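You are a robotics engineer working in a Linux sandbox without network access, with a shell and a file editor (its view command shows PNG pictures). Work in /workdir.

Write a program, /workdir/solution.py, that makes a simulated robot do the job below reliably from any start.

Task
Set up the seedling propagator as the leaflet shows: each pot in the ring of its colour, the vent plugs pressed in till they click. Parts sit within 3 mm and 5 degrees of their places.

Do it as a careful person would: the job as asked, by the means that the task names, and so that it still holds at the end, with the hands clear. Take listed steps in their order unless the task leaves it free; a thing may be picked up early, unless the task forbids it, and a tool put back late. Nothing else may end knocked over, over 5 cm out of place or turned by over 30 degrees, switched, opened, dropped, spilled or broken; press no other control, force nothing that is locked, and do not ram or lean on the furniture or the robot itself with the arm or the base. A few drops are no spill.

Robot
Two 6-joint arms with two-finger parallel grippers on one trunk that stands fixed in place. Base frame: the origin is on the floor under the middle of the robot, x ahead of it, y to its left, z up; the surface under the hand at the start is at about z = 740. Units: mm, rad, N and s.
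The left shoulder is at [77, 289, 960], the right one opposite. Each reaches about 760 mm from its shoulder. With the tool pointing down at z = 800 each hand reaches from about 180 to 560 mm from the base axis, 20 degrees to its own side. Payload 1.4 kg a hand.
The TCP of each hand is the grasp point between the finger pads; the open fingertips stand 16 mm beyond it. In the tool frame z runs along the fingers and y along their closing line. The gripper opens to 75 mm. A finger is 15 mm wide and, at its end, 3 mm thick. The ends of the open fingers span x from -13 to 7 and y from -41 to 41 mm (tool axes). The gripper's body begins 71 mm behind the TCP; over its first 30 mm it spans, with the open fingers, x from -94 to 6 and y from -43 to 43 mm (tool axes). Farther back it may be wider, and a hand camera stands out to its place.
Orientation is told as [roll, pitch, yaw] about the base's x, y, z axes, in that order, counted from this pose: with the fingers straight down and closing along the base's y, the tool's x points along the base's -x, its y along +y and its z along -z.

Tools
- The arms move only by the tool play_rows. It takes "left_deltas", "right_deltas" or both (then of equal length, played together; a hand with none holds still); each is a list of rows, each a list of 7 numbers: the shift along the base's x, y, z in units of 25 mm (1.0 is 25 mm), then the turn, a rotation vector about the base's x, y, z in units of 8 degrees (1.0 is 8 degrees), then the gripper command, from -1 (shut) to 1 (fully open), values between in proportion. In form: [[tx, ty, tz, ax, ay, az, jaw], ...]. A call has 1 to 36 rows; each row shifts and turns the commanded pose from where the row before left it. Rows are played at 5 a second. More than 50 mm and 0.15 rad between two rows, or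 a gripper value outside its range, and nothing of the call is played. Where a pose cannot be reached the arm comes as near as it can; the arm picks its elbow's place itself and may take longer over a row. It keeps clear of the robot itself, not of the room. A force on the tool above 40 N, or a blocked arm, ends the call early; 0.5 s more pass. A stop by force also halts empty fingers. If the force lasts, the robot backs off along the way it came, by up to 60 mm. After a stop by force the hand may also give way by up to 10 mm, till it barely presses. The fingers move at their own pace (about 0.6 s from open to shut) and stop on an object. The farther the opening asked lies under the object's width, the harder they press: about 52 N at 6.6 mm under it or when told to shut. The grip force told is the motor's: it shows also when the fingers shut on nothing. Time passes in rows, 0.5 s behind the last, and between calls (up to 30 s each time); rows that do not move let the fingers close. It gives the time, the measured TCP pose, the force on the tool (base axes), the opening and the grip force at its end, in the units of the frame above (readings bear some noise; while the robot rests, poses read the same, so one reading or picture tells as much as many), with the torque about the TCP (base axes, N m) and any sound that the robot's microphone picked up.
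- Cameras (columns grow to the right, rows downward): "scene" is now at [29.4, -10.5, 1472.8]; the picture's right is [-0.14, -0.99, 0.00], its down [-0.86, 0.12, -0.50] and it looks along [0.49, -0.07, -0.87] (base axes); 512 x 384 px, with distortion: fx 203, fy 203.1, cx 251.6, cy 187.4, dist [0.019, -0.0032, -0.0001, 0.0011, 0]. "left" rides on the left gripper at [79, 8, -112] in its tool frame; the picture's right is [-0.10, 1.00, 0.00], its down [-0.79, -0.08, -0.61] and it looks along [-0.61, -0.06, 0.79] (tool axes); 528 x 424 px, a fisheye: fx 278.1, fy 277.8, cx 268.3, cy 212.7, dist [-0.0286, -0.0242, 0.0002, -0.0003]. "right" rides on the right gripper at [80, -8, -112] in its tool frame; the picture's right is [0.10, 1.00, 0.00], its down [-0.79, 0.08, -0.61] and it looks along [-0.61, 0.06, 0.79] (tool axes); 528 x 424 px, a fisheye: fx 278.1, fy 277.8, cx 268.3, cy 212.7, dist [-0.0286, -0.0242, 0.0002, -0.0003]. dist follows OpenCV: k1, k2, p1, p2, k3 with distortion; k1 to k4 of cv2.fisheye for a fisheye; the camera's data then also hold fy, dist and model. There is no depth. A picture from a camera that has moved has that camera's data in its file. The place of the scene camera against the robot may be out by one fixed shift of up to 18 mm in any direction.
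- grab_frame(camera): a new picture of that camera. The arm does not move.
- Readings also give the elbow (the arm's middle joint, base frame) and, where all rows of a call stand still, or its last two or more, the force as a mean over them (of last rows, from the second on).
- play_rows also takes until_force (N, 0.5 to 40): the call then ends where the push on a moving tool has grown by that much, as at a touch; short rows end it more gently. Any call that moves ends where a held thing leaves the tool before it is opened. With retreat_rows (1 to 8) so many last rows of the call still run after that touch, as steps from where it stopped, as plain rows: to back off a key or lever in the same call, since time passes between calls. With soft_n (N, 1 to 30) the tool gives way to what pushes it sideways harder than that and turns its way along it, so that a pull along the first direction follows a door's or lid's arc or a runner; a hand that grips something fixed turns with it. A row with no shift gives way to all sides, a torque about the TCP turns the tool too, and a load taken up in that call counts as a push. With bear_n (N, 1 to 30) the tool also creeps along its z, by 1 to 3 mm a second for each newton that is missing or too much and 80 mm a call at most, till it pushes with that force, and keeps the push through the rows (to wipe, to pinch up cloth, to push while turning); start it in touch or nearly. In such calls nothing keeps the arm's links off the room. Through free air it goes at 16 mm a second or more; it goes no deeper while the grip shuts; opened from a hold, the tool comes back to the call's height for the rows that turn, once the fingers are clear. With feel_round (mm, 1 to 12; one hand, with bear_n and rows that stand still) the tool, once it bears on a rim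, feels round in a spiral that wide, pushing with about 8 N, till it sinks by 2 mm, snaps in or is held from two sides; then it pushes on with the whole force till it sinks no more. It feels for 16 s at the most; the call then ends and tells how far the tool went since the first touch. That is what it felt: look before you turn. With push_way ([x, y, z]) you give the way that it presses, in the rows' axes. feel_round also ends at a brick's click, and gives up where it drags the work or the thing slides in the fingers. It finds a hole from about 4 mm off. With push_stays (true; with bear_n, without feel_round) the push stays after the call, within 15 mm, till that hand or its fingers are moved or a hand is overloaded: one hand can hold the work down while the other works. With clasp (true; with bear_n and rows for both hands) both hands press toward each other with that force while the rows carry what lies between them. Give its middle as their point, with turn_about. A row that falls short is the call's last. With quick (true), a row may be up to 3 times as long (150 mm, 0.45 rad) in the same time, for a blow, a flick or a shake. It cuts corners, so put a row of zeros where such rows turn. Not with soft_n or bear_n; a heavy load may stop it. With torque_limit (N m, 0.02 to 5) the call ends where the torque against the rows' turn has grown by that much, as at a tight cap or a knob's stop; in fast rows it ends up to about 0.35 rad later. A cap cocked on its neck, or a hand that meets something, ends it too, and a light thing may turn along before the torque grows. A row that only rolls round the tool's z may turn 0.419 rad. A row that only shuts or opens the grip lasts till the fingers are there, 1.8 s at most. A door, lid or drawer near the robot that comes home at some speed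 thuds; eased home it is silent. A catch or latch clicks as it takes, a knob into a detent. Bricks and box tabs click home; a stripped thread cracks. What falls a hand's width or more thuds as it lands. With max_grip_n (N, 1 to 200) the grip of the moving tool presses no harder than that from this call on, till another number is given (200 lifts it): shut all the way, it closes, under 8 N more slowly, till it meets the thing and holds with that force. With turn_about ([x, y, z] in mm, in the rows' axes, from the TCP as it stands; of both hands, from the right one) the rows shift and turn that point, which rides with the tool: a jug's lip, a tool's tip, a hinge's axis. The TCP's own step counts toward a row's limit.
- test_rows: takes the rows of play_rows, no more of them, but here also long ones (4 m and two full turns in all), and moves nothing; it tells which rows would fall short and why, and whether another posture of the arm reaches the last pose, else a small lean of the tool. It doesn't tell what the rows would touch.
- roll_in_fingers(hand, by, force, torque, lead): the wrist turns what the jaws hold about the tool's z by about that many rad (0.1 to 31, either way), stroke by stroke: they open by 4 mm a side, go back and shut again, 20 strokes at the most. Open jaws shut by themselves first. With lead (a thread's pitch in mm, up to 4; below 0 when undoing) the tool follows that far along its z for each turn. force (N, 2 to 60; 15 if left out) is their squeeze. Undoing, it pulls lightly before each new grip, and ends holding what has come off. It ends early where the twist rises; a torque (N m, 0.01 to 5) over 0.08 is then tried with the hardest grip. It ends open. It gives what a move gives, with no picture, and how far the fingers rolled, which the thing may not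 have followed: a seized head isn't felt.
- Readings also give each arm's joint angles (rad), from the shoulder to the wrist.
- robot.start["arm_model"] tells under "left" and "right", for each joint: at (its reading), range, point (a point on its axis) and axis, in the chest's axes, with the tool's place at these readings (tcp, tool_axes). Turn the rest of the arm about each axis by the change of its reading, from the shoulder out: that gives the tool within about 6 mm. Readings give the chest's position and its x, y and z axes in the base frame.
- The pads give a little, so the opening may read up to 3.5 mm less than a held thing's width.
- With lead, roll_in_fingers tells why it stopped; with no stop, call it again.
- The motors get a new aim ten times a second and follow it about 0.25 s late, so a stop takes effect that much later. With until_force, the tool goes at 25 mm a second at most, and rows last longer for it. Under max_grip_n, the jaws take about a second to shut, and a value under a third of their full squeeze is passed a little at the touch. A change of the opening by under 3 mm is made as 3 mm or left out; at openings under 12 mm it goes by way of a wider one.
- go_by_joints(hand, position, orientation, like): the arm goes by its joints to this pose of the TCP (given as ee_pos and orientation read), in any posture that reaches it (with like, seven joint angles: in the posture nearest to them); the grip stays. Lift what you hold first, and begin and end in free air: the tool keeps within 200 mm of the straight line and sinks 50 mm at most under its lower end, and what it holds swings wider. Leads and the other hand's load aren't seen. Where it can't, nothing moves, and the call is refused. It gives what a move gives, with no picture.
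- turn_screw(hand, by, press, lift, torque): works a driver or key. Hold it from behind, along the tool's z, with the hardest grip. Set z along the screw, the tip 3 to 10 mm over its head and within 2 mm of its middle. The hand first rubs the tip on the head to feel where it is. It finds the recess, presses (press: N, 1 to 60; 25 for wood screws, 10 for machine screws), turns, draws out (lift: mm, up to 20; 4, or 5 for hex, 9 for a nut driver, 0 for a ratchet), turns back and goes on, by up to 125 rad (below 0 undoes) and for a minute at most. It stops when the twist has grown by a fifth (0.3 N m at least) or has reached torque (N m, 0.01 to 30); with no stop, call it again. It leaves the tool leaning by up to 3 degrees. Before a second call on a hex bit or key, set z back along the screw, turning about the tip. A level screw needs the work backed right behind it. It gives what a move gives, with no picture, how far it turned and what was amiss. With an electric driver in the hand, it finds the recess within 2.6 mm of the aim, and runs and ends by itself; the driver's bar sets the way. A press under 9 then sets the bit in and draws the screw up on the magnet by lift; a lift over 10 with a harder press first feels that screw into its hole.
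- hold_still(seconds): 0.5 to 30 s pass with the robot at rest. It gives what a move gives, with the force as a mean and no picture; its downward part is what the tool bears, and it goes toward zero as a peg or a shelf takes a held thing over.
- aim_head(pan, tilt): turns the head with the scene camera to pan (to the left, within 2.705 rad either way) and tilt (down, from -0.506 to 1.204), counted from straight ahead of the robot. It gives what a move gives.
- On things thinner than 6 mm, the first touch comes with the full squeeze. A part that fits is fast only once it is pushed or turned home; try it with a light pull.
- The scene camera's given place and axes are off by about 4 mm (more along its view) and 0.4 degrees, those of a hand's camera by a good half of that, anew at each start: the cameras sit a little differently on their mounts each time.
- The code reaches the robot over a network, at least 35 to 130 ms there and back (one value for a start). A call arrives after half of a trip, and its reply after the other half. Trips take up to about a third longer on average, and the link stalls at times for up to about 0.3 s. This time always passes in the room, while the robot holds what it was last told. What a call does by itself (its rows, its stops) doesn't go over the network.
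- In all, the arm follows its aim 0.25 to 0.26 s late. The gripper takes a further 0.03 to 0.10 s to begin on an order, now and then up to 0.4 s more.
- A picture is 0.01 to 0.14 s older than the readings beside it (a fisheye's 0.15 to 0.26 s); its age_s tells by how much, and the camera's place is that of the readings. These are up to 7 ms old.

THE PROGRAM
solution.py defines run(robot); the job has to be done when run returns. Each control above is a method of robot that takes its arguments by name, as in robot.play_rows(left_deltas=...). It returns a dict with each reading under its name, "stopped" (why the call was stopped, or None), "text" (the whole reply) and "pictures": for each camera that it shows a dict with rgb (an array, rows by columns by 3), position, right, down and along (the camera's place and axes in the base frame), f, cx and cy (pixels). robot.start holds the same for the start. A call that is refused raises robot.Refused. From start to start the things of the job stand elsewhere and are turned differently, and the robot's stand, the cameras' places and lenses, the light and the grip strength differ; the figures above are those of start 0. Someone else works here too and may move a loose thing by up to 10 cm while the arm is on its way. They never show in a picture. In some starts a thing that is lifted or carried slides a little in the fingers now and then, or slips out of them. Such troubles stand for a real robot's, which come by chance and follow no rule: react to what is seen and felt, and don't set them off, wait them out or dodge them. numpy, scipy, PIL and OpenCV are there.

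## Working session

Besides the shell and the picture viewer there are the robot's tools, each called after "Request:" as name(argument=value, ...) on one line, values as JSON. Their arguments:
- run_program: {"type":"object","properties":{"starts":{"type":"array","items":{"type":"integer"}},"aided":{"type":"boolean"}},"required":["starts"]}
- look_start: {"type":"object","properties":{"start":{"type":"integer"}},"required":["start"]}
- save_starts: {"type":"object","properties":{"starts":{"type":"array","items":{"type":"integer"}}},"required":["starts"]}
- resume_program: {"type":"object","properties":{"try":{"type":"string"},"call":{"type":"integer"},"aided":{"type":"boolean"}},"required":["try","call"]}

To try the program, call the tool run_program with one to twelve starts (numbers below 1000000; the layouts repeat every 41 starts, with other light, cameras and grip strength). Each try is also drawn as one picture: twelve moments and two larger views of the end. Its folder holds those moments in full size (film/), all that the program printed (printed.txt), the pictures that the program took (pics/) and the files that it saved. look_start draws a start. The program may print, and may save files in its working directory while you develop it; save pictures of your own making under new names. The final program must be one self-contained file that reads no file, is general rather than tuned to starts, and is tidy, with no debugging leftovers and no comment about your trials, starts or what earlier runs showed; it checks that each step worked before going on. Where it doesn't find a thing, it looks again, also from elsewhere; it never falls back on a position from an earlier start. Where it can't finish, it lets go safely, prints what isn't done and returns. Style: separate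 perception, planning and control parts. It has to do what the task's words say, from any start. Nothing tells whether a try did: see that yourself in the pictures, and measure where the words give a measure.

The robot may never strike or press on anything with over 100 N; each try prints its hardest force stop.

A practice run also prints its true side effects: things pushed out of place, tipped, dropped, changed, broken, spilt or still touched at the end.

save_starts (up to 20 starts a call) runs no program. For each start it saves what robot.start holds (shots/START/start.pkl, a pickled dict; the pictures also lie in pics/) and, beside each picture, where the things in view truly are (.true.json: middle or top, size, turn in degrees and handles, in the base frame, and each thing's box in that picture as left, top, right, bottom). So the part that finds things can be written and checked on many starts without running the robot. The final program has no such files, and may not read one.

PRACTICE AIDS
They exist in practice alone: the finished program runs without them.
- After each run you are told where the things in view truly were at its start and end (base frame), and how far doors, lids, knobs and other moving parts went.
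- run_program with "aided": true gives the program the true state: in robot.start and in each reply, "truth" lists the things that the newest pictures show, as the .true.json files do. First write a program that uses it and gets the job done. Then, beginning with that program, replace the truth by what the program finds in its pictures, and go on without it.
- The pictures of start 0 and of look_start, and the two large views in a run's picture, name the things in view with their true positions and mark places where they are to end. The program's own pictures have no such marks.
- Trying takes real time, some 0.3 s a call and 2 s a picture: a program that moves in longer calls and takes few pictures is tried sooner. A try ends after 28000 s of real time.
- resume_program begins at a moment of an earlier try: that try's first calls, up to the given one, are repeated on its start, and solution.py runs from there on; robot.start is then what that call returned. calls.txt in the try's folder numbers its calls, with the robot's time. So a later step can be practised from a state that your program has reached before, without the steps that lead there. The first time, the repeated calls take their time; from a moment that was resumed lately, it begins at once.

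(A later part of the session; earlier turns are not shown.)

Request:
run_program(starts=[217,218,219,220,221,222,223,224,225,226], aided=true)

```text
start 217: the program ran to its end; ended at 794 s after 473 calls; force stops 0; side effects: none; picture: runs/041_start217/film.png
truly, at the start (base frame, mm): green water tray middle [407.0, -199.0, 757.0], turned -105.0 degrees; grey pot rack middle [419.0, -578.0, 762.0], turned -113.0 degrees; clear dome middle [468.0, 84.0, 790.0], turned 107.0 degrees; orange seedling pot middle [359.0, -382.0, 774.0], turned -44.0 degrees; white seedling pot middle [245.0, -58.0, 773.0], turned 175.0 degrees; blue seedling pot middle [286.0, -361.0, 774.0], turned 3.0 degrees; yellow seedling pot middle [669.0, -478.0, 773.0], turned -84.0 degrees; black gauge tube middle [323.0, 162.0, 762.0], turned -37.0 degrees; orange float middle [347.0, 43.0, 773.0], turned 85.0 degrees; red vent plug middle [542.0, -78.0, 750.0], turned 37.0 degrees; red vent plug middle [268.0, -116.0, 750.0], turned -165.0 degrees; sealed seedling dish middle [345.0, 270.0, 748.0], turned 90.0 degrees; moss brick middle [465.0, 270.0, 748.0], turned -2.0 degrees; white seedling box right front ear middle [317.0, 363.0, 741.0], turned to -0.0 degrees (shut 90.0, open 0.0); white seedling box right side middle [406.0, 363.0, 741.0], turned to 0.0 degrees (shut 90.0, open 0.0); white seedling box right back ear middle [493.0, 363.0, 741.0], turned to 0.0 degrees (shut 90.0, open 0.0)
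truly, at the end (base frame, mm): green water tray middle [406.0, -199.0, 757.0], turned -105.0 degrees; grey pot rack middle [405.0, -199.0, 766.0], turned -105.0 degrees; clear dome middle [406.0, -200.0, 816.0], turned 75.0 degrees; orange seedling pot middle [395.0, -138.0, 778.0], turned 88.0 degrees; white seedling pot middle [365.0, -247.0, 777.0], turned 114.0 degrees; blue seedling pot middle [446.0, -152.0, 778.0], turned 62.0 degrees; yellow seedling pot middle [416.0, -259.0, 777.0], turned -83.0 degrees; black gauge tube middle [406.0, -199.0, 766.0], turned -95.0 degrees; orange float middle [406.0, -198.0, 781.0], turned 40.0 degrees; red vent plug middle [392.0, -253.0, 848.0], turned -38.0 degrees; red vent plug middle [421.0, -147.0, 848.0], turned 151.0 degrees; white seedling box inner wall middle [272.0, 470.0, 741.0], turned to 0.0 degrees (shut 90.0, open 0.0); white seedling box wall top middle [295.0, 470.0, 741.0], turned to -0.0 degrees (shut 90.0, open 0.0); white seedling box front wall middle [319.0, 470.0, 741.0], turned to -0.0 degrees (shut 90.0, open 0.0); white seedling box right front ear middle [317.0, 363.0, 741.0], turned to -0.0 degrees (shut 90.0, open 0.0); white seedling box left front ear middle [317.0, 577.0, 741.0], turned to -0.0 degrees (shut 90.0, open 0.0)
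truly, parts that move: white seedling box right front ear turns from 90 (shut) to 0 (open) degrees: -0 at the start, -0 to -0 on the way, -0 at the end; white seedling box right side turns from 90 (shut) to 0 (open) degrees: 0 at the start, 0 to 0 on the way, 0 at the end; white seedling box right back ear turns from 90 (shut) to 0 (open) degrees: 0 at the start, 0 to 0 on the way, 0 at the end; white seedling box inner wall turns from 90 (shut) to 0 (open) degrees: 0 at the start, 0 to 0 on the way, 0 at the end; white seedling box wall top turns from 90 (shut) to 0 (open) degrees: -0 at the start, -0 to -0 on the way, -0 at the end; white seedling box front wall turns from 90 (shut) to 0 (open) degrees: -0 at the start, -0 to -0 on the way, -0 at the end; white seedling box left front ear turns from 90 (shut) to 0 (open) degrees: -0 at the start, -0 to -0 on the way, -0 at the end; white seedling box back wall turns from 90 (shut) to 0 (open) degrees: -0 at the start, -0 to -0 on the way, -0 at the end
Trying again: the right arm was stopped (the held thing left the tool).
The propagator is set up.

start 218: the program ran to its end; ended at 945 s after 541 calls; force stops 0; side effects: none; picture: runs/041_start218/film.png
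truly, at the start (base frame, mm): green water tray middle [469.0, -133.0, 757.0], turned -145.0 degrees; grey pot rack middle [700.0, -217.0, 762.0], turned -106.0 degrees; clear dome middle [624.0, 114.0, 790.0], turned 11.0 degrees; orange seedling pot middle [394.0, -462.0, 774.0], turned -4.0 degrees; white seedling pot middle [738.0, -369.0, 773.0], turned -36.0 degrees; blue seedling pot middle [460.0, -324.0, 774.0], turned -12.0 degrees; yellow seedling pot middle [559.0, -341.0, 773.0], turned 32.0 degrees; black gauge tube middle [407.0, 163.0, 762.0], turned 4.0 degrees; orange float middle [386.0, 34.0, 773.0], turned 74.0 degrees; red vent plug middle [456.0, 142.0, 750.0], turned 51.0 degrees; red vent plug middle [629.0, 2.0, 750.0], turned -148.0 degrees; white seedling box right front ear middle [417.0, 413.0, 741.0], turned to -0.0 degrees (shut 90.0, open 0.0); white seedling box inner wall middle [372.0, 520.0, 741.0], turned to 0.0 degrees (shut 90.0, open 0.0); white seedling box wall top middle [395.0, 520.0, 741.0], turned to -0.0 degrees (shut 90.0, open 0.0); white seedling box front wall middle [419.0, 520.0, 741.0], turned to -0.0 degrees (shut 90.0, open 0.0); sealed seedling dish middle [445.0, 320.0, 748.0], turned 90.0 degrees
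truly, at the end (base frame, mm): green water tray middle [468.0, -133.0, 757.0], turned -145.0 degrees; grey pot rack middle [469.0, -133.0, 766.0], turned -145.0 degrees; clear dome middle [467.0, -133.0, 816.0], turned 35.0 degrees; orange seedling pot middle [501.0, -78.0, 778.0], turned 46.0 degrees; white seedling pot middle [409.0, -143.0, 777.0], turned 74.0 degrees; blue seedling pot middle [531.0, -121.0, 778.0], turned -36.0 degrees; yellow seedling pot middle [437.0, -188.0, 777.0], turned 7.0 degrees; black gauge tube middle [470.0, -133.0, 766.0], turned -89.0 degrees; orange float middle [470.0, -133.0, 781.0], turned 49.0 degrees; red vent plug middle [422.0, -164.0, 848.0], turned 26.0 degrees; red vent plug middle [512.0, -102.0, 848.0], turned -159.0 degrees; white seedling box inner wall middle [372.0, 520.0, 741.0], turned to 0.0 degrees (shut 90.0, open 0.0); white seedling box wall top middle [395.0, 520.0, 741.0], turned to -0.0 degrees (shut 90.0, open 0.0); white seedling box right front ear middle [417.0, 413.0, 741.0], turned to -0.0 degrees (shut 90.0, open 0.0); white seedling box front wall middle [419.0, 520.0, 741.0], turned to -0.0 degrees (shut 90.0, open 0.0); sealed seedling dish middle [445.0, 320.0, 748.0], turned 90.0 degrees
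truly, parts that move: white seedling box right front ear turns from 90 (shut) to 0 (open) degrees: -0 at the start, -0 to -0 on the way, -0 at the end; white seedling box inner wall turns from 90 (shut) to 0 (open) degrees: 0 at the start, 0 to 0 on the way, 0 at the end; white seedling box wall top turns from 90 (shut) to 0 (open) degrees: -0 at the start, -0 to -0 on the way, -0 at the end; white seedling box front wall turns from 90 (shut) to 0 (open) degrees: -0 at the start, -0 to -0 on the way, -0 at the end; white seedling box right side turns from 90 (shut) to 0 (open) degrees: 0 at the start, 0 to 0 on the way, 0 at the end; white seedling box right back ear turns from 90 (shut) to 0 (open) degrees: 0 at the start, 0 to 0 on the way, 0 at the end; white seedling box left front ear turns from 90 (shut) to 0 (open) degrees: -0 at the start, -0 to -0 on the way, -0 at the end; white seedling box back wall turns from 90 (shut) to 0 (open) degrees: -0 at the start, -0 to -0 on the way, -0 at the end
Trying again: the white pot is not where it was.
The propagator is set up.

start 219: the program ran to its end; ended at 921 s after 572 calls; force stops 0; side effects: none; picture: runs/041_start219/film.png
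truly, at the start (base frame, mm): green water tray middle [575.0, 31.0, 757.0], turned -172.0 degrees; grey pot rack middle [733.0, -265.0, 762.0], turned -91.0 degrees; clear dome middle [572.0, 246.0, 790.0], turned 134.0 degrees; orange seedling pot middle [345.0, -355.0, 774.0], turned -119.0 degrees; white seedling pot middle [451.0, -339.0, 773.0], turned -3.0 degrees; blue seedling pot middle [420.0, -22.0, 774.0], turned 1.0 degrees; yellow seedling pot middle [422.0, -184.0, 773.0], turned 133.0 degrees; black gauge tube middle [407.0, 87.0, 762.0], turned -77.0 degrees; orange float middle [343.0, 57.0, 773.0], turned 75.0 degrees; red vent plug middle [408.0, 192.0, 750.0], turned 24.0 degrees; red vent plug middle [354.0, -94.0, 750.0], turned -59.0 degrees; sealed seedling dish middle [395.0, 420.0, 748.0], turned 90.0 degrees; moss brick middle [515.0, 420.0, 748.0], turned -2.0 degrees; orange seal ring middle [475.0, -725.0, 742.0], turned 90.0 degrees; white seedling box right front ear middle [367.0, 513.0, 741.0], turned to -0.0 degrees (shut 90.0, open 0.0)
truly, at the end (base frame, mm): green water tray middle [534.0, -124.0, 757.0], turned 135.0 degrees; grey pot rack middle [532.0, -125.0, 766.0], turned -45.0 degrees; clear dome middle [533.0, -124.0, 816.0], turned 135.0 degrees; orange seedling pot middle [474.0, -103.0, 778.0], turned -89.0 degrees; white seedling pot middle [553.0, -184.0, 777.0], turned 13.0 degrees; blue seedling pot middle [514.0, -66.0, 778.0], turned -13.0 degrees; yellow seedling pot middle [591.0, -147.0, 777.0], turned 147.0 degrees; black gauge tube middle [533.0, -125.0, 766.0], turned -88.0 degrees; orange float middle [533.0, -124.0, 781.0], turned 28.0 degrees; red vent plug middle [572.0, -163.0, 848.0],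 turned -21.0 degrees; red vent plug middle [494.0, -85.0, 848.0], turned -164.0 degrees; sealed seedling dish middle [395.0, 420.0, 748.0], turned 90.0 degrees; white seedling box right front ear middle [367.0, 513.0, 741.0], turned to -0.0 degrees (shut 90.0, open 0.0); white seedling box inner wall middle [321.0, 620.0, 741.0], turned to 0.0 degrees (shut 90.0, open 0.0); white seedling box wall top middle [345.0, 620.0, 741.0], turned to -0.0 degrees (shut 90.0, open 0.0); white seedling box front wall middle [369.0, 620.0, 741.0], turned to -0.0 degrees (shut 90.0, open 0.0)
truly, parts that move: white seedling box right front ear turns from 90 (shut) to 0 (open) degrees: -0 at the start, -0 to -0 on the way, -0 at the end; white seedling box inner wall turns from 90 (shut) to 0 (open) degrees: 0 at the start, 0 to 0 on the way, 0 at the end; white seedling box wall top turns from 90 (shut) to 0 (open) degrees: -0 at the start, -0 to -0 on the way, -0 at the end; white seedling box front wall turns from 90 (shut) to 0 (open) degrees: -0 at the start, -0 to -0 on the way, -0 at the end; white seedling box right side turns from 90 (shut) to 0 (open) degrees: 0 at the start, 0 to 0 on the way, 0 at the end; white seedling box right back ear turns from 90 (shut) to 0 (open) degrees: 0 at the start, 0 to 0 on the way, 0 at the end; white seedling box right lid wing turns from 90 (shut) to 0 (open) degrees: 0 at the start, 0 to 0 on the way, 0 at the end
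The propagator is set up.

start 220: the program ran to its end; ended at 833 s after 486 calls; force stops 0; side effects: none; picture: runs/041_start220/film.png
truly, at the start (base frame, mm): green water tray middle [621.0, 53.0, 757.0], turned -172.0 degrees; grey pot rack middle [676.0, -250.0, 762.0], turned -10.0 degrees; clear dome middle [543.0, 348.0, 790.0], turned -4.0 degrees; orange seedling pot middle [655.0, -122.0, 774.0], turned -66.0 degrees; white seedling pot middle [460.0, -107.0, 773.0], turned 105.0 degrees; blue seedling pot middle [521.0, -293.0, 774.0], turned -121.0 degrees; yellow seedling pot middle [427.0, 59.0, 773.0], turned 53.0 degrees; black gauge tube middle [407.0, 137.0, 762.0], turned -39.0 degrees; orange float middle [420.0, 181.0, 773.0], turned 122.0 degrees; red vent plug middle [396.0, -5.0, 750.0], turned -152.0 degrees; red vent plug middle [673.0, 198.0, 750.0], turned -179.0 degrees; sealed seedling dish middle [495.0, 470.0, 748.0], turned 90.0 degrees; white seedling box right front ear middle [467.0, 563.0, 741.0], turned to -0.0 degrees (shut 90.0, open 0.0); moss brick middle [615.0, 470.0, 748.0], turned -2.0 degrees; white seedling box right side middle [556.0, 563.0, 741.0], turned to 0.0 degrees (shut 90.0, open 0.0); orange seal ring middle [575.0, -675.0, 742.0], turned 90.0 degrees
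truly, at the end (base frame, mm): green water tray middle [550.0, 72.0, 757.0], turned -105.0 degrees; grey pot rack middle [550.0, 73.0, 766.0], turned 74.0 degrees; clear dome middle [550.0, 73.0, 816.0], turned -105.0 degrees; orange seedling pot middle [562.0, 13.0, 778.0], turned -81.0 degrees; white seedling pot middle [592.0, 120.0, 777.0], turned 134.0 degrees; blue seedling pot middle [510.0, 27.0, 778.0], turned -126.0 degrees; yellow seedling pot middle [541.0, 133.0, 777.0], turned 83.0 degrees; black gauge tube middle [550.0, 72.0, 766.0], turned 15.0 degrees; orange float middle [550.0, 71.0, 781.0], turned 106.0 degrees; red vent plug middle [564.0, 126.0, 848.0], turned -153.0 degrees; red vent plug middle [535.0, 19.0, 848.0], turned 167.0 degrees; sealed seedling dish middle [495.0, 470.0, 748.0], turned 90.0 degrees; white seedling box right front ear middle [467.0, 563.0, 741.0], turned to -0.0 degrees (shut 90.0, open 0.0); white seedling box inner wall middle [422.0, 670.0, 741.0], turned to 0.0 degrees (shut 90.0, open 0.0); white seedling box wall top middle [445.0, 670.0, 741.0], turned to -0.0 degrees (shut 90.0, open 0.0); white seedling box front wall middle [469.0, 670.0, 741.0], turned to -0.0 degrees (shut 90.0, open 0.0)
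truly, parts that move: white seedling box right front ear turns from 90 (shut) to 0 (open) degrees: -0 at the start, -0 to -0 on the way, -0 at the end; white seedling box right side turns from 90 (shut) to 0 (open) degrees: 0 at the start, 0 to 0 on the way, 0 at the end; white seedling box inner wall turns from 90 (shut) to 0 (open) degrees: 0 at the start, 0 to 0 on the way, 0 at the end; white seedling box wall top turns from 90 (shut) to 0 (open) degrees: -0 at the start, -0 to -0 on the way, -0 at the end; white seedling box front wall turns from 90 (shut) to 0 (open) degrees: -0 at the start, -0 to -0 on the way, -0 at the end; white seedling box right back ear turns from 90 (shut) to 0 (open) degrees: 0 at the start, 0 to 0 on the way, 0 at the end; white seedling box right lid wing turns from 90 (shut) to 0 (open) degrees: 0 at the start, 0 to 0 on the way, 0 at the end
Trying again: the blue pot is not where it was.
The propagator is set up.

start 221: the program ran to its end; ended at 740 s after 447 calls; force stops 0; side effects: none; picture: runs/041_start221/film.png
truly, at the start (base frame, mm): green water tray middle [401.0, -156.0, 757.0], turned -90.0 degrees; grey pot rack middle [575.0, -302.0, 762.0], turned -177.0 degrees; clear dome middle [570.0, 215.0, 790.0], turned 88.0 degrees; orange seedling pot middle [481.0, -417.0, 774.0], turned 73.0 degrees; white seedling pot middle [335.0, -341.0, 773.0], turned 109.0 degrees; blue seedling pot middle [284.0, -217.0, 774.0], turned 78.0 degrees; yellow seedling pot middle [583.0, -86.0, 773.0], turned -159.0 degrees; black gauge tube middle [262.0, -117.0, 762.0], turned -44.0 degrees; orange float middle [334.0, 68.0, 773.0], turned 117.0 degrees; red vent plug middle [259.0, 184.0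, 750.0], turned 111.0 degrees; red vent plug middle [419.0, 71.0, 750.0], turned -36.0 degrees; sealed seedling dish middle [345.0, 370.0, 748.0], turned 90.0 degrees; moss brick middle [465.0, 370.0, 748.0], turned -2.0 degrees; white seedling box right front ear middle [317.0, 463.0, 741.0], turned to -0.0 degrees (shut 90.0, open 0.0); white seedling box right side middle [406.0, 463.0, 741.0], turned to 0.0 degrees (shut 90.0, open 0.0); white seedling box right back ear middle [493.0, 463.0, 741.0], turned to 0.0 degrees (shut 90.0, open 0.0)
truly, at the end (base frame, mm): green water tray middle [400.0, -156.0, 757.0], turned -90.0 degrees; grey pot rack middle [399.0, -156.0, 766.0], turned -89.0 degrees; clear dome middle [400.0, -156.0, 816.0], turned 90.0 degrees; orange seedling pot middle [372.0, -100.0, 778.0], turned 117.0 degrees; white seedling pot middle [374.0, -211.0, 777.0], turned 139.0 degrees; blue seedling pot middle [425.0, -100.0, 778.0], turned 48.0 degrees; yellow seedling pot middle [426.0, -212.0, 777.0], turned -158.0 degrees; black gauge tube middle [399.0, -156.0, 766.0], turned -108.0 degrees; orange float middle [400.0, -156.0, 781.0], turned 88.0 degrees; red vent plug middle [400.0, -211.0, 848.0], turned 37.0 degrees; red vent plug middle [400.0, -101.0, 848.0], turned -50.0 degrees; white seedling box right front ear middle [317.0, 463.0, 741.0], turned to -0.0 degrees (shut 90.0, open 0.0); sealed seedling dish middle [345.0, 370.0, 748.0], turned 90.0 degrees; white seedling box inner wall middle [272.0, 570.0, 741.0], turned to 0.0 degrees (shut 90.0, open 0.0); white seedling box wall top middle [295.0, 570.0, 741.0], turned to -0.0 degrees (shut 90.0, open 0.0); white seedling box front wall middle [319.0, 570.0, 741.0],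 turned to -0.0 degrees (shut 90.0, open 0.0)
truly, parts that move: white seedling box right front ear turns from 90 (shut) to 0 (open) degrees: -0 at the start, -0 to -0 on the way, -0 at the end; white seedling box right side turns from 90 (shut) to 0 (open) degrees: 0 at the start, 0 to 0 on the way, 0 at the end; white seedling box right back ear turns from 90 (shut) to 0 (open) degrees: 0 at the start, 0 to 0 on the way, 0 at the end; white seedling box inner wall turns from 90 (shut) to 0 (open) degrees: 0 at the start, 0 to 0 on the way, 0 at the end; white seedling box wall top turns from 90 (shut) to 0 (open) degrees: -0 at the start, -0 to -0 on the way, -0 at the end; white seedling box front wall turns from 90 (shut) to 0 (open) degrees: -0 at the start, -0 to -0 on the way, -0 at the end; white seedling box right lid wing turns from 90 (shut) to 0 (open) degrees: 0 at the start, 0 to 0 on the way, 0 at the end
The propagator is set up.

start 222: the program ran to its end; ended at 1018 s after 570 calls; force stops 0; side effects: none; picture: runs/041_start222/film.png
truly, at the start (base frame, mm): green water tray middle [601.0, 8.0, 757.0], turned -94.0 degrees; grey pot rack middle [489.0, -468.0, 762.0], turned 114.0 degrees; clear dome middle [447.0, 164.0, 790.0], turned 87.0 degrees; orange seedling pot middle [326.0, -286.0, 774.0], turned 172.0 degrees; white seedling pot middle [506.0, -177.0, 773.0], turned -54.0 degrees; blue seedling pot middle [347.0, -441.0, 774.0], turned -26.0 degrees; yellow seedling pot middle [395.0, -293.0, 773.0], turned -94.0 degrees; black gauge tube middle [474.0, -94.0, 762.0], turned -84.0 degrees; orange float middle [434.0, -78.0, 773.0], turned 125.0 degrees; red vent plug middle [349.0, 72.0,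 750.0], turned -8.0 degrees; red vent plug middle [296.0, 150.0, 750.0], turned 133.0 degrees; sealed seedling dish middle [345.0, 320.0, 748.0], turned 90.0 degrees; moss brick middle [465.0, 320.0, 748.0], turned -2.0 degrees; white seedling box right front ear middle [317.0, 413.0, 741.0], turned to -0.0 degrees (shut 90.0, open 0.0); white seedling box right side middle [406.0, 413.0, 741.0], turned to 0.0 degrees (shut 90.0, open 0.0); white seedling box right back ear middle [493.0, 413.0, 741.0], turned to 0.0 degrees (shut 90.0, open 0.0)
truly, at the end (base frame, mm): green water tray middle [599.0, 8.0, 757.0], turned -94.0 degrees; grey pot rack middle [598.0, 9.0, 766.0], turned 86.0 degrees; clear dome middle [599.0, 9.0, 816.0], turned 86.0 degrees; orange seedling pot middle [621.0, -49.0, 778.0], turned 152.0 degrees; white seedling pot middle [631.0, 63.0, 777.0], turned -107.0 degrees; blue seedling pot middle [567.0, -45.0, 778.0], turned 14.0 degrees; yellow seedling pot middle [577.0, 68.0, 777.0], turned -9.0 degrees; black gauge tube middle [599.0, 9.0, 766.0], turned -47.0 degrees; orange float middle [600.0, 10.0, 781.0], turned 137.0 degrees; red vent plug middle [595.0, -46.0, 848.0], turned -87.0 degrees; red vent plug middle [603.0, 64.0, 848.0], turned -172.0 degrees; white seedling box right front ear middle [317.0, 413.0, 741.0], turned to -0.0 degrees (shut 90.0, open 0.0); white seedling box inner wall middle [272.0, 520.0, 741.0], turned to 0.0 degrees (shut 90.0, open 0.0); white seedling box wall top middle [295.0, 520.0, 741.0], turned to -0.0 degrees (shut 90.0, open 0.0); white seedling box front wall middle [319.0, 520.0, 741.0], turned to -0.0 degrees (shut 90.0, open 0.0); sealed seedling dish middle [345.0, 320.0, 748.0],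 turned 90.0 degrees
truly, parts that move: white seedling box right front ear turns from 90 (shut) to 0 (open) degrees: -0 at the start, -0 to -0 on the way, -0 at the end; white seedling box right side turns from 90 (shut) to 0 (open) degrees: 0 at the start, 0 to 0 on the way, 0 at the end; white seedling box right back ear turns from 90 (shut) to 0 (open) degrees: 0 at the start, 0 to 0 on the way, 0 at the end; white seedling box inner wall turns from 90 (shut) to 0 (open) degrees: 0 at the start, 0 to 0 on the way, 0 at the end; white seedling box wall top turns from 90 (shut) to 0 (open) degrees: -0 at the start, -0 to -0 on the way, -0 at the end; white seedling box front wall turns from 90 (shut) to 0 (open) degrees: -0 at the start, -0 to -0 on the way, -0 at the end; white seedling box right lid wing turns from 90 (shut) to 0 (open) degrees: 0 at the start, 0 to 0 on the way, 0 at the end
Trying again: the white pot is not where it was.
Trying again: the plug cannot be put down as it is held.
The propagator is set up.

start 223: the program ran to its end; ended at 766 s after 433 calls; force stops 0; side effects: none; picture: runs/041_start223/film.png
truly, at the start (base frame, mm): green water tray middle [332.0, -146.0, 757.0], turned -57.0 degrees; grey pot rack middle [548.0, -441.0, 762.0], turned 163.0 degrees; clear dome middle [650.0, 110.0, 790.0], turned -11.0 degrees; orange seedling pot middle [384.0, -345.0, 774.0], turned -42.0 degrees; white seedling pot middle [495.0, -282.0, 773.0], turned 28.0 degrees; blue seedling pot middle [277.0, -360.0, 774.0], turned 16.0 degrees; yellow seedling pot middle [605.0, -140.0, 773.0], turned 23.0 degrees; black gauge tube middle [292.0, 184.0, 762.0], turned 67.0 degrees; orange float middle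 [271.0, 4.0, 773.0], turned 117.0 degrees; red vent plug middle [505.0, -183.0, 750.0], turned 48.0 degrees; red vent plug middle [351.0, 32.0, 750.0], turned 132.0 degrees; sealed seedling dish middle [345.0, 320.0, 748.0], turned 90.0 degrees; moss brick middle [465.0, 320.0, 748.0], turned -2.0 degrees; white seedling box right front ear middle [317.0, 413.0, 741.0], turned to -0.0 degrees (shut 90.0, open 0.0); white seedling box right side middle [406.0, 413.0, 741.0], turned to 0.0 degrees (shut 90.0, open 0.0)
truly, at the end (base frame, mm): green water tray middle [332.0, -146.0, 757.0], turned -57.0 degrees; grey pot rack middle [332.0, -147.0, 766.0], turned -58.0 degrees; clear dome middle [331.0, -147.0, 816.0], turned -57.0 degrees; orange seedling pot middle [279.0, -115.0, 778.0], turned 81.0 degrees; white seedling pot middle [340.0, -208.0, 777.0], turned 45.0 degrees; blue seedling pot middle [326.0, -84.0, 778.0], turned 138.0 degrees; yellow seedling pot middle [385.0, -179.0, 777.0], turned 25.0 degrees; black gauge tube middle [332.0, -147.0, 766.0], turned 36.0 degrees; orange float middle [333.0, -146.0, 781.0], turned 90.0 degrees; red vent plug middle [302.0, -101.0, 848.0], turned 51.0 degrees; red vent plug middle [361.0, -193.0, 848.0], turned 104.0 degrees; white seedling box right front ear middle [317.0, 413.0, 741.0], turned to -0.0 degrees (shut 90.0, open 0.0); white seedling box inner wall middle [271.0, 520.0, 741.0], turned to 0.0 degrees (shut 90.0, open 0.0); white seedling box wall top middle [295.0, 520.0, 741.0], turned to -0.0 degrees (shut 90.0, open 0.0); white seedling box front wall middle [319.0, 520.0, 741.0], turned to -0.0 degrees (shut 90.0, open 0.0); sealed seedling dish middle [345.0, 320.0, 748.0], turned 90.0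 degrees
truly, parts that move: white seedling box right front ear turns from 90 (shut) to 0 (open) degrees: -0 at the start, -0 to -0 on the way, -0 at the end; white seedling box right side turns from 90 (shut) to 0 (open) degrees: 0 at the start, 0 to 0 on the way, 0 at the end; white seedling box inner wall turns from 90 (shut) to 0 (open) degrees: 0 at the start, 0 to 0 on the way, 0 at the end; white seedling box wall top turns from 90 (shut) to 0 (open) degrees: -0 at the start, -0 to -0 on the way, -0 at the end; white seedling box front wall turns from 90 (shut) to 0 (open) degrees: -0 at the start, -0 to -0 on the way, -0 at the end; white seedling box right back ear turns from 90 (shut) to 0 (open) degrees: 0 at the start, 0 to 0 on the way, 0 at the end; white seedling box right lid wing turns from 90 (shut) to 0 (open) degrees: 0 at the start, 0 to 0 on the way, 0 at the end
The propagator is set up.

start 224: the program ran to its end; ended at 775 s after 417 calls; force stops 0; side effects: none; picture: runs/041_start224/film.png
truly, at the start (base frame, mm): green water tray middle [438.0, -49.0, 757.0], turned 4.0 degrees; grey pot rack middle [472.0, -256.0, 762.0], turned 1.0 degrees; clear dome middle [445.0, 259.0, 790.0], turned -61.0 degrees; orange seedling pot middle [278.0, -335.0, 774.0], turned 100.0 degrees; white seedling pot middle [280.0, -159.0, 773.0], turned 135.0 degrees; blue seedling pot middle [509.0, -387.0, 774.0], turned -134.0 degrees; yellow seedling pot middle [271.0, -30.0, 773.0], turned -160.0 degrees; black gauge tube middle [572.0, 62.0, 762.0], turned 73.0 degrees; orange float middle [270.0, 123.0, 773.0], turned 106.0 degrees; red vent plug middle [274.0, 197.0, 750.0], turned -26.0 degrees; red vent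 plug middle [640.0, 203.0, 750.0], turned 63.0 degrees; sealed seedling dish middle [345.0, 420.0, 748.0], turned 90.0 degrees; moss brick middle [465.0, 420.0, 748.0], turned -2.0 degrees; white seedling box right front ear middle [317.0, 513.0, 741.0], turned to -0.0 degrees (shut 90.0, open 0.0); white seedling box right side middle [406.0, 513.0, 741.0], turned to 0.0 degrees (shut 90.0, open 0.0); white seedling box right back ear middle [493.0, 513.0, 741.0], turned to 0.0 degrees (shut 90.0, open 0.0)
truly, at the end (base frame, mm): green water tray middle [438.0, -49.0, 757.0], turned 4.0 degrees; grey pot rack middle [437.0, -50.0, 766.0], turned 4.0 degrees; clear dome middle [437.0, -48.0, 816.0], turned -176.0 degrees; orange seedling pot middle [384.0, -80.0, 778.0], turned -166.0 degrees; white seedling pot middle [496.0, -73.0, 777.0], turned 80.0 degrees; blue seedling pot middle [378.0, -27.0, 778.0], turned -70.0 degrees; yellow seedling pot middle [492.0, -19.0, 777.0], turned -141.0 degrees; black gauge tube middle [438.0, -50.0, 766.0], turned 32.0 degrees; orange float middle [438.0, -50.0, 781.0], turned 80.0 degrees; red vent plug middle [382.0, -52.0, 848.0], turned 7.0 degrees; red vent plug middle [492.0, -45.0, 848.0], turned 38.0 degrees; sealed seedling dish middle [345.0, 420.0, 748.0], turned 90.0 degrees; white seedling box right front ear middle [317.0, 513.0, 741.0], turned to -0.0 degrees (shut 90.0, open 0.0); white seedling box right side middle [406.0, 513.0, 741.0], turned to 0.0 degrees (shut 90.0, open 0.0); white seedling box inner wall middle [271.0, 620.0, 741.0], turned to 0.0 degrees (shut 90.0, open 0.0); white seedling box wall top middle [295.0, 620.0, 741.0], turned to -0.0 degrees (shut 90.0, open 0.0)
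truly, parts that move: white seedling box right front ear turns from 90 (shut) to 0 (open) degrees: -0 at the start, -0 to -0 on the way, -0 at the end; white seedling box right side turns from 90 (shut) to 0 (open) degrees: 0 at the start, 0 to 0 on the way, 0 at the end; white seedling box right back ear turns from 90 (shut) to 0 (open) degrees: 0 at the start, 0 to 0 on the way, 0 at the end; white seedling box inner wall turns from 90 (shut) to 0 (open) degrees: 0 at the start, 0 to 0 on the way, 0 at the end; white seedling box wall top turns from 90 (shut) to 0 (open) degrees: -0 at the start, -0 to -0 on the way, -0 at the end; white seedling box right lid wing turns from 90 (shut) to 0 (open) degrees: 0 at the start, 0 to 0 on the way, 0 at the end
The propagator is set up.

start 225: the program ran to its end; ended at 998 s after 574 calls; force stops 0; side effects: none; picture: runs/041_start225/film.png
truly, at the start (base frame, mm): green water tray middle [537.0, -171.0, 757.0], turned -70.0 degrees; grey pot rack middle [568.0, -417.0, 762.0], turned -92.0 degrees; clear dome middle [495.0, 142.0, 790.0], turned 78.0 degrees; orange seedling pot middle [382.0, -509.0, 774.0], turned 42.0 degrees; white seedling pot middle [374.0, -391.0, 773.0], turned 11.0 degrees; blue seedling pot middle [338.0, -194.0, 774.0], turned 109.0 degrees; yellow seedling pot middle [362.0, -117.0, 773.0], turned 84.0 degrees; black gauge tube middle [272.0, -223.0, 762.0], turned 130.0 degrees; orange float middle [274.0, 56.0, 773.0], turned 70.0 degrees; red vent plug middle [355.0, -54.0, 750.0], turned -91.0 degrees; red vent plug middle [363.0, 27.0, 750.0], turned 138.0 degrees; sealed seedling dish middle [345.0, 320.0, 748.0], turned 90.0 degrees; moss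 brick middle [465.0, 320.0, 748.0], turned -2.0 degrees; white seedling box right front ear middle [317.0, 413.0, 741.0], turned to -0.0 degrees (shut 90.0, open 0.0)
truly, at the end (base frame, mm): green water tray middle [536.0, -172.0, 757.0], turned -70.0 degrees; grey pot rack middle [537.0, -172.0, 766.0], turned -69.0 degrees; clear dome middle [536.0, -172.0, 816.0], turned 110.0 degrees; orange seedling pot middle [492.0, -129.0, 778.0], turned 108.0 degrees; white seedling pot middle [532.0, -234.0, 777.0], turned 31.0 degrees; blue seedling pot middle [543.0, -108.0, 778.0], turned 129.0 degrees; yellow seedling pot middle [583.0, -215.0, 777.0], turned 60.0 degrees; black gauge tube middle [536.0, -171.0, 766.0], turned 80.0 degrees; orange float middle [536.0, -171.0, 781.0], turned 31.0 degrees; red vent plug middle [555.0, -224.0, 848.0], turned 6.0 degrees; red vent plug middle [517.0, -121.0, 848.0], turned 143.0 degrees; white seedling box right front ear middle [317.0, 413.0, 741.0], turned to -0.0 degrees (shut 90.0, open 0.0); white seedling box inner wall middle [272.0, 520.0, 741.0], turned to 0.0 degrees (shut 90.0, open 0.0); white seedling box wall top middle [295.0, 520.0, 741.0], turned to -0.0 degrees (shut 90.0, open 0.0); white seedling box front wall middle [319.0, 520.0, 741.0], turned to -0.0 degrees (shut 90.0, open 0.0); sealed seedling dish middle [345.0, 320.0, 748.0], turned 90.0 degrees
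truly, parts that move: white seedling box right front ear turns from 90 (shut) to 0 (open) degrees: -0 at the start, -0 to -0 on the way, -0 at the end; white seedling box inner wall turns from 90 (shut) to 0 (open) degrees: 0 at the start, 0 to 0 on the way, 0 at the end; white seedling box wall top turns from 90 (shut) to 0 (open) degrees: -0 at the start, -0 to -0 on the way, -0 at the end; white seedling box front wall turns from 90 (shut) to 0 (open) degrees: -0 at the start, -0 to -0 on the way, -0 at the end; white seedling box right side turns from 90 (shut) to 0 (open) degrees: 0 at the start, 0 to 0 on the way, 0 at the end; white seedling box right back ear turns from 90 (shut) to 0 (open) degrees: 0 at the start, 0 to 0 on the way, 0 at the end; white seedling box right lid wing turns from 90 (shut) to 0 (open) degrees: 0 at the start, 0 to 0 on the way, 0 at the end
Trying again: the right arm was stopped (the held thing left the tool).
The propagator is set up.

start 226: the program ran to its end; ended at 785 s after 428 calls; force stops 0; side effects: none; picture: runs/041_start226/film.png
truly, at the start (base frame, mm): green water tray middle [402.0, -54.0, 757.0], turned -96.0 degrees; grey pot rack middle [582.0, -261.0, 762.0], turned -113.0 degrees; clear dome middle [523.0, 180.0, 790.0], turned 141.0 degrees; orange seedling pot middle [387.0, -242.0, 774.0], turned -41.0 degrees; white seedling pot middle [266.0, -59.0, 773.0], turned -52.0 degrees; blue seedling pot middle [225.0, -277.0, 774.0], turned 119.0 degrees; yellow seedling pot middle [615.0, -34.0, 773.0], turned 140.0 degrees; black gauge tube middle [295.0, 257.0, 762.0], turned -37.0 degrees; orange float middle [350.0, 201.0, 773.0], turned 78.0 degrees; red vent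 plug middle [292.0, 171.0, 750.0], turned 85.0 degrees; red vent plug middle [319.0, 309.0, 750.0], turned 114.0 degrees; sealed seedling dish middle [345.0, 420.0, 748.0], turned 90.0 degrees; moss brick middle [465.0, 420.0, 748.0], turned -2.0 degrees; white seedling box right front ear middle [317.0, 513.0, 741.0], turned to -0.0 degrees (shut 90.0, open 0.0); white seedling box right side middle [406.0, 513.0, 741.0], turned to 0.0 degrees (shut 90.0, open 0.0); white seedling box right back ear middle [493.0, 513.0, 741.0], turned to 0.0 degrees (shut 90.0, open 0.0)
truly, at the end (base frame, mm): green water tray middle [402.0, -54.0, 757.0], turned -96.0 degrees; grey pot rack middle [401.0, -53.0, 766.0], turned -96.0 degrees; clear dome middle [401.0, -54.0, 816.0], turned 84.0 degrees; orange seedling pot middle [381.0, 6.0, 778.0], turned 88.0 degrees; white seedling pot middle [369.0, -108.0, 777.0], turned -102.0 degrees; blue seedling pot middle [435.0, -2.0, 778.0], turned -156.0 degrees; yellow seedling pot middle [424.0, -110.0, 777.0], turned 119.0 degrees; black gauge tube middle [402.0, -53.0, 766.0], turned -2.0 degrees; orange float middle [402.0, -53.0, 781.0], turned 88.0 degrees; red vent plug middle [395.0, -109.0, 848.0], turned 63.0 degrees; red vent plug middle [407.0, 1.0, 848.0], turned 34.0 degrees; sealed seedling dish middle [345.0, 420.0, 748.0], turned 90.0 degrees; white seedling box right front ear middle [317.0, 513.0, 741.0], turned to -0.0 degrees (shut 90.0, open 0.0); white seedling box inner wall middle [271.0, 620.0, 741.0], turned to 0.0 degrees (shut 90.0, open 0.0); white seedling box right side middle [406.0, 513.0, 741.0], turned to 0.0 degrees (shut 90.0, open 0.0); white seedling box wall top middle [295.0, 620.0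, 741.0], turned to -0.0 degrees (shut 90.0, open 0.0)
truly, parts that move: white seedling box right front ear turns from 90 (shut) to 0 (open) degrees: -0 at the start, -0 to -0 on the way, -0 at the end; white seedling box right side turns from 90 (shut) to 0 (open) degrees: 0 at the start, 0 to 0 on the way, 0 at the end; white seedling box right back ear turns from 90 (shut) to 0 (open) degrees: 0 at the start, 0 to 0 on the way, 0 at the end; white seedling box inner wall turns from 90 (shut) to 0 (open) degrees: 0 at the start, 0 to 0 on the way, 0 at the end; white seedling box wall top turns from 90 (shut) to 0 (open) degrees: -0 at the start, -0 to -0 on the way, -0 at the end; white seedling box right lid wing turns from 90 (shut) to 0 (open) degrees: 0 at the start, 0 to 0 on the way, 0 at the end
The propagator is set up.
```

```bash
cd /workdir; export OMP_NUM_THREADS=1 OPENBLAS_NUM_THREADS=1; python tmp/final.py 041 2>&1 | cut -c1-220; python tmp/sum.py 041 | awk '/^041/ || /\[|S:|AGAIN|d[0-9.]+ .*d[0-9.]+/' | cut -c1-200
```

```text
041_start217 rack 1.0 dome 1.0 tube 1.0/0.0 t0 float 1.0/1.0 t0 y 1.2/1.9 t0 w 1.1/1.0 t0 b 0.4/0.6 t0 o 1.6/0.6 t0
041_start218 rack 1.0 dome 1.0 tube 1.0/2.0 t0 float 0.0/2.0 t0 y 1.8/1.0 t0 w 1.4/2.4 t0 b 2.1/2.6 t0 o 1.8/2.7 t0
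041_start219 rack 2.2 dome 1.0 tube 1.0/1.4 t0 float 1.0/1.0 t0 y 1.5/3.0 t0 w 0.6/2.0 t0 b 2.5/0.9 t0 o 1.6/1.4 t0
041_start220 rack 1.0 dome 1.0 tube 1.0/0.0 t0 float 1.0/1.0 t0 y 2.0/2.6 t0 w 0.9/1.7 t0 b 1.4/2.2 t0 o 2.0/2.1 t0
041_start221 rack 1.0 dome 0.0 tube 0.0/1.0 t0 float 1.0/0.0 t0 y 1.1/1.0 t0 w 1.8/1.4 t0 b 0.5/2.0 t0 o 1.1/1.0 t0
041_start222 rack 1.4 dome 1.0 tube 1.0/1.0 t0 float 1.4/2.2 t0 y 2.4/2.5 t0 w 2.2/1.5 t0 b 0.2/1.5 t0 o 0.3/1.3 t0
041_start223 rack 1.0 dome 1.4 tube 0.0/1.0 t0 float 1.4/1.0 t0 y 1.3/0.8 t0 w 1.5/0.4 t0 b 1.4/1.9 t0 o 1.3/1.3 t0
041_start224 rack 1.4 dome 1.4 tube 1.0/1.0 t0 float 0.0/1.0 t0 y 1.0/0.8 t0 w 1.3/1.0 t0 b 1.3/2.5 t0 o 1.3/0.2 t0
041_start225 rack 1.0 dome 0.0 tube 1.4/1.0 t0 float 0.0/1.0 t0 y 0.8/2.5 t0 w 0.1/2.2 t0 b 2.2/2.3 t0 o 0.5/0.7 t0
041_start226 rack 1.4 dome 1.0 tube 1.0/1.0 t0 float 0.0/1.0 t0 y 2.5/2.7 t0 w 2.2/1.2 t0 b 2.3/0.9 t0 o 1.1/1.5 t0
041_start217 
    60 rack r7/15(0.1) ..... d3.68 .... d1.63 r1.93 ok 
   394 yellow pot r42/35(2.7) . d2.29 r1.94 S:yellow ok 
   462 blue pot r42/10(0.2) ... d1.08 r2.27 ok S:rack 
   527 dome r13/25(0.7) T:'stopped in row 16 (right hand): the held thing left the tool; the commanded [the right arm was stopped (the held thing left the tool)] S:dome 
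   716 plug r28/10(0.0) .... d2.03 P9 r0.5 ok S:dome END 794.4
041_start218 
   146 rack r7/35(2.7) ... d4.02 . d4.14 . d4.36 . d2.21 r1.88 ok 
   532 white pot r42/50(8.1)> AGAIN [the white pot is not where it was] S:white 
   605 white pot r42/10(0.3) . d1.19 r1.31 ok S:rack 
   670 dome r47/60(11.2)> AGAIN r5.02 
   861 plug l28/40(5.5) . d3.52 P6 r1.51 ok S:dome END 945.0
041_start219 
   538 orange pot r42/10(0.2) .. d0.82 r1.12 ok S:rack 
   838 plug r28/30(1.5) .... d1.87 P9 r1.55 ok S:dome END 921.3
041_start220 
   339 blue pot r42/20(0.7) AGAIN [the blue pot is not where it was] S:blue reloc 
   530 orange pot r42/35(3.5) .. d0.99 r2.04 ok S:rack 
   763 plug l28/35(4.5) .. d1.09 P12 r0.88 ok S:dome END 833.3
041_start221 
   160 tube r22/10(0.2) .... d16.4 . d1.84 r1.84 ok 
   450 blue pot r42/5(0.3) . d1.3 r2.24 ok S:rack 
   675 plug r28/15(0.1) .. d0.48 P9 r1.43 ok S:dome END 739.7
041_start222 
   191 tube l22/35(3.2) . d2.58 r1.5 S:tube ok 
   306 white pot l42/40(6.1) AGAIN [the white pot is not where it was] S:white reloc 
   617 blue pot r42/25(1.0) .... d2.26 r1.29 ok S:rack 
   790 plug l28/30(2.3) [the plug cannot be put down as it is held] r1.83 
   830 plug r28/35(2.8) .... d2.41 P9 RF93/0.63/t1 r0.83 S:plug ok 
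   933 plug l28/35(2.7) ... d2.27 P9 r1.4 ok S:dome END 1018.0
041_start223 
    62 rack r7/15(0.2) ... d3.73 .. d3.8 .. d1.73 r1.52 ok 
   472 blue pot r42/10(0.2) . d2.38 r2.99 ok S:rack 
   688 plug r28/10(0.0) .. d2.44 P9 r1.13 ok S:dome END 765.7
041_start224 
   213 float r12/10(0.0) . d1.26 r0.77 S:dome reloc S:plug ok 
   484 blue pot r42/10(0.2) . d2.33 r2.58 ok S:rack 
   686 plug l28/10(0.0) .... d1.47 P6 r0.4 ok S:dome END 774.5
041_start225 
    60 rack r7/10(0.2) .... d4.25 .... d0.84 r0.93 ok 
   449 orange pot r42/10(0.2) ... d0.92 r0.91 ok S:rack 
   659 plug r28/15(0.1) T:'stopped in row 6 (right hand): the held thing left the tool; the commanded p [the right arm was stopped (the held thing left the tool)] S:plug RF31/0.98/t90 
   913 plug r28/15(0.2) .. d1.5 P12 r0.67 ok S:dome END 998.0
041_start226 
   469 orange pot r42/10(0.2) . d0.75 r1.01 ok S:rack 
   706 plug l28/10(0.0) . d0.96 P9 r0.82 ok S:dome END 784.6
```

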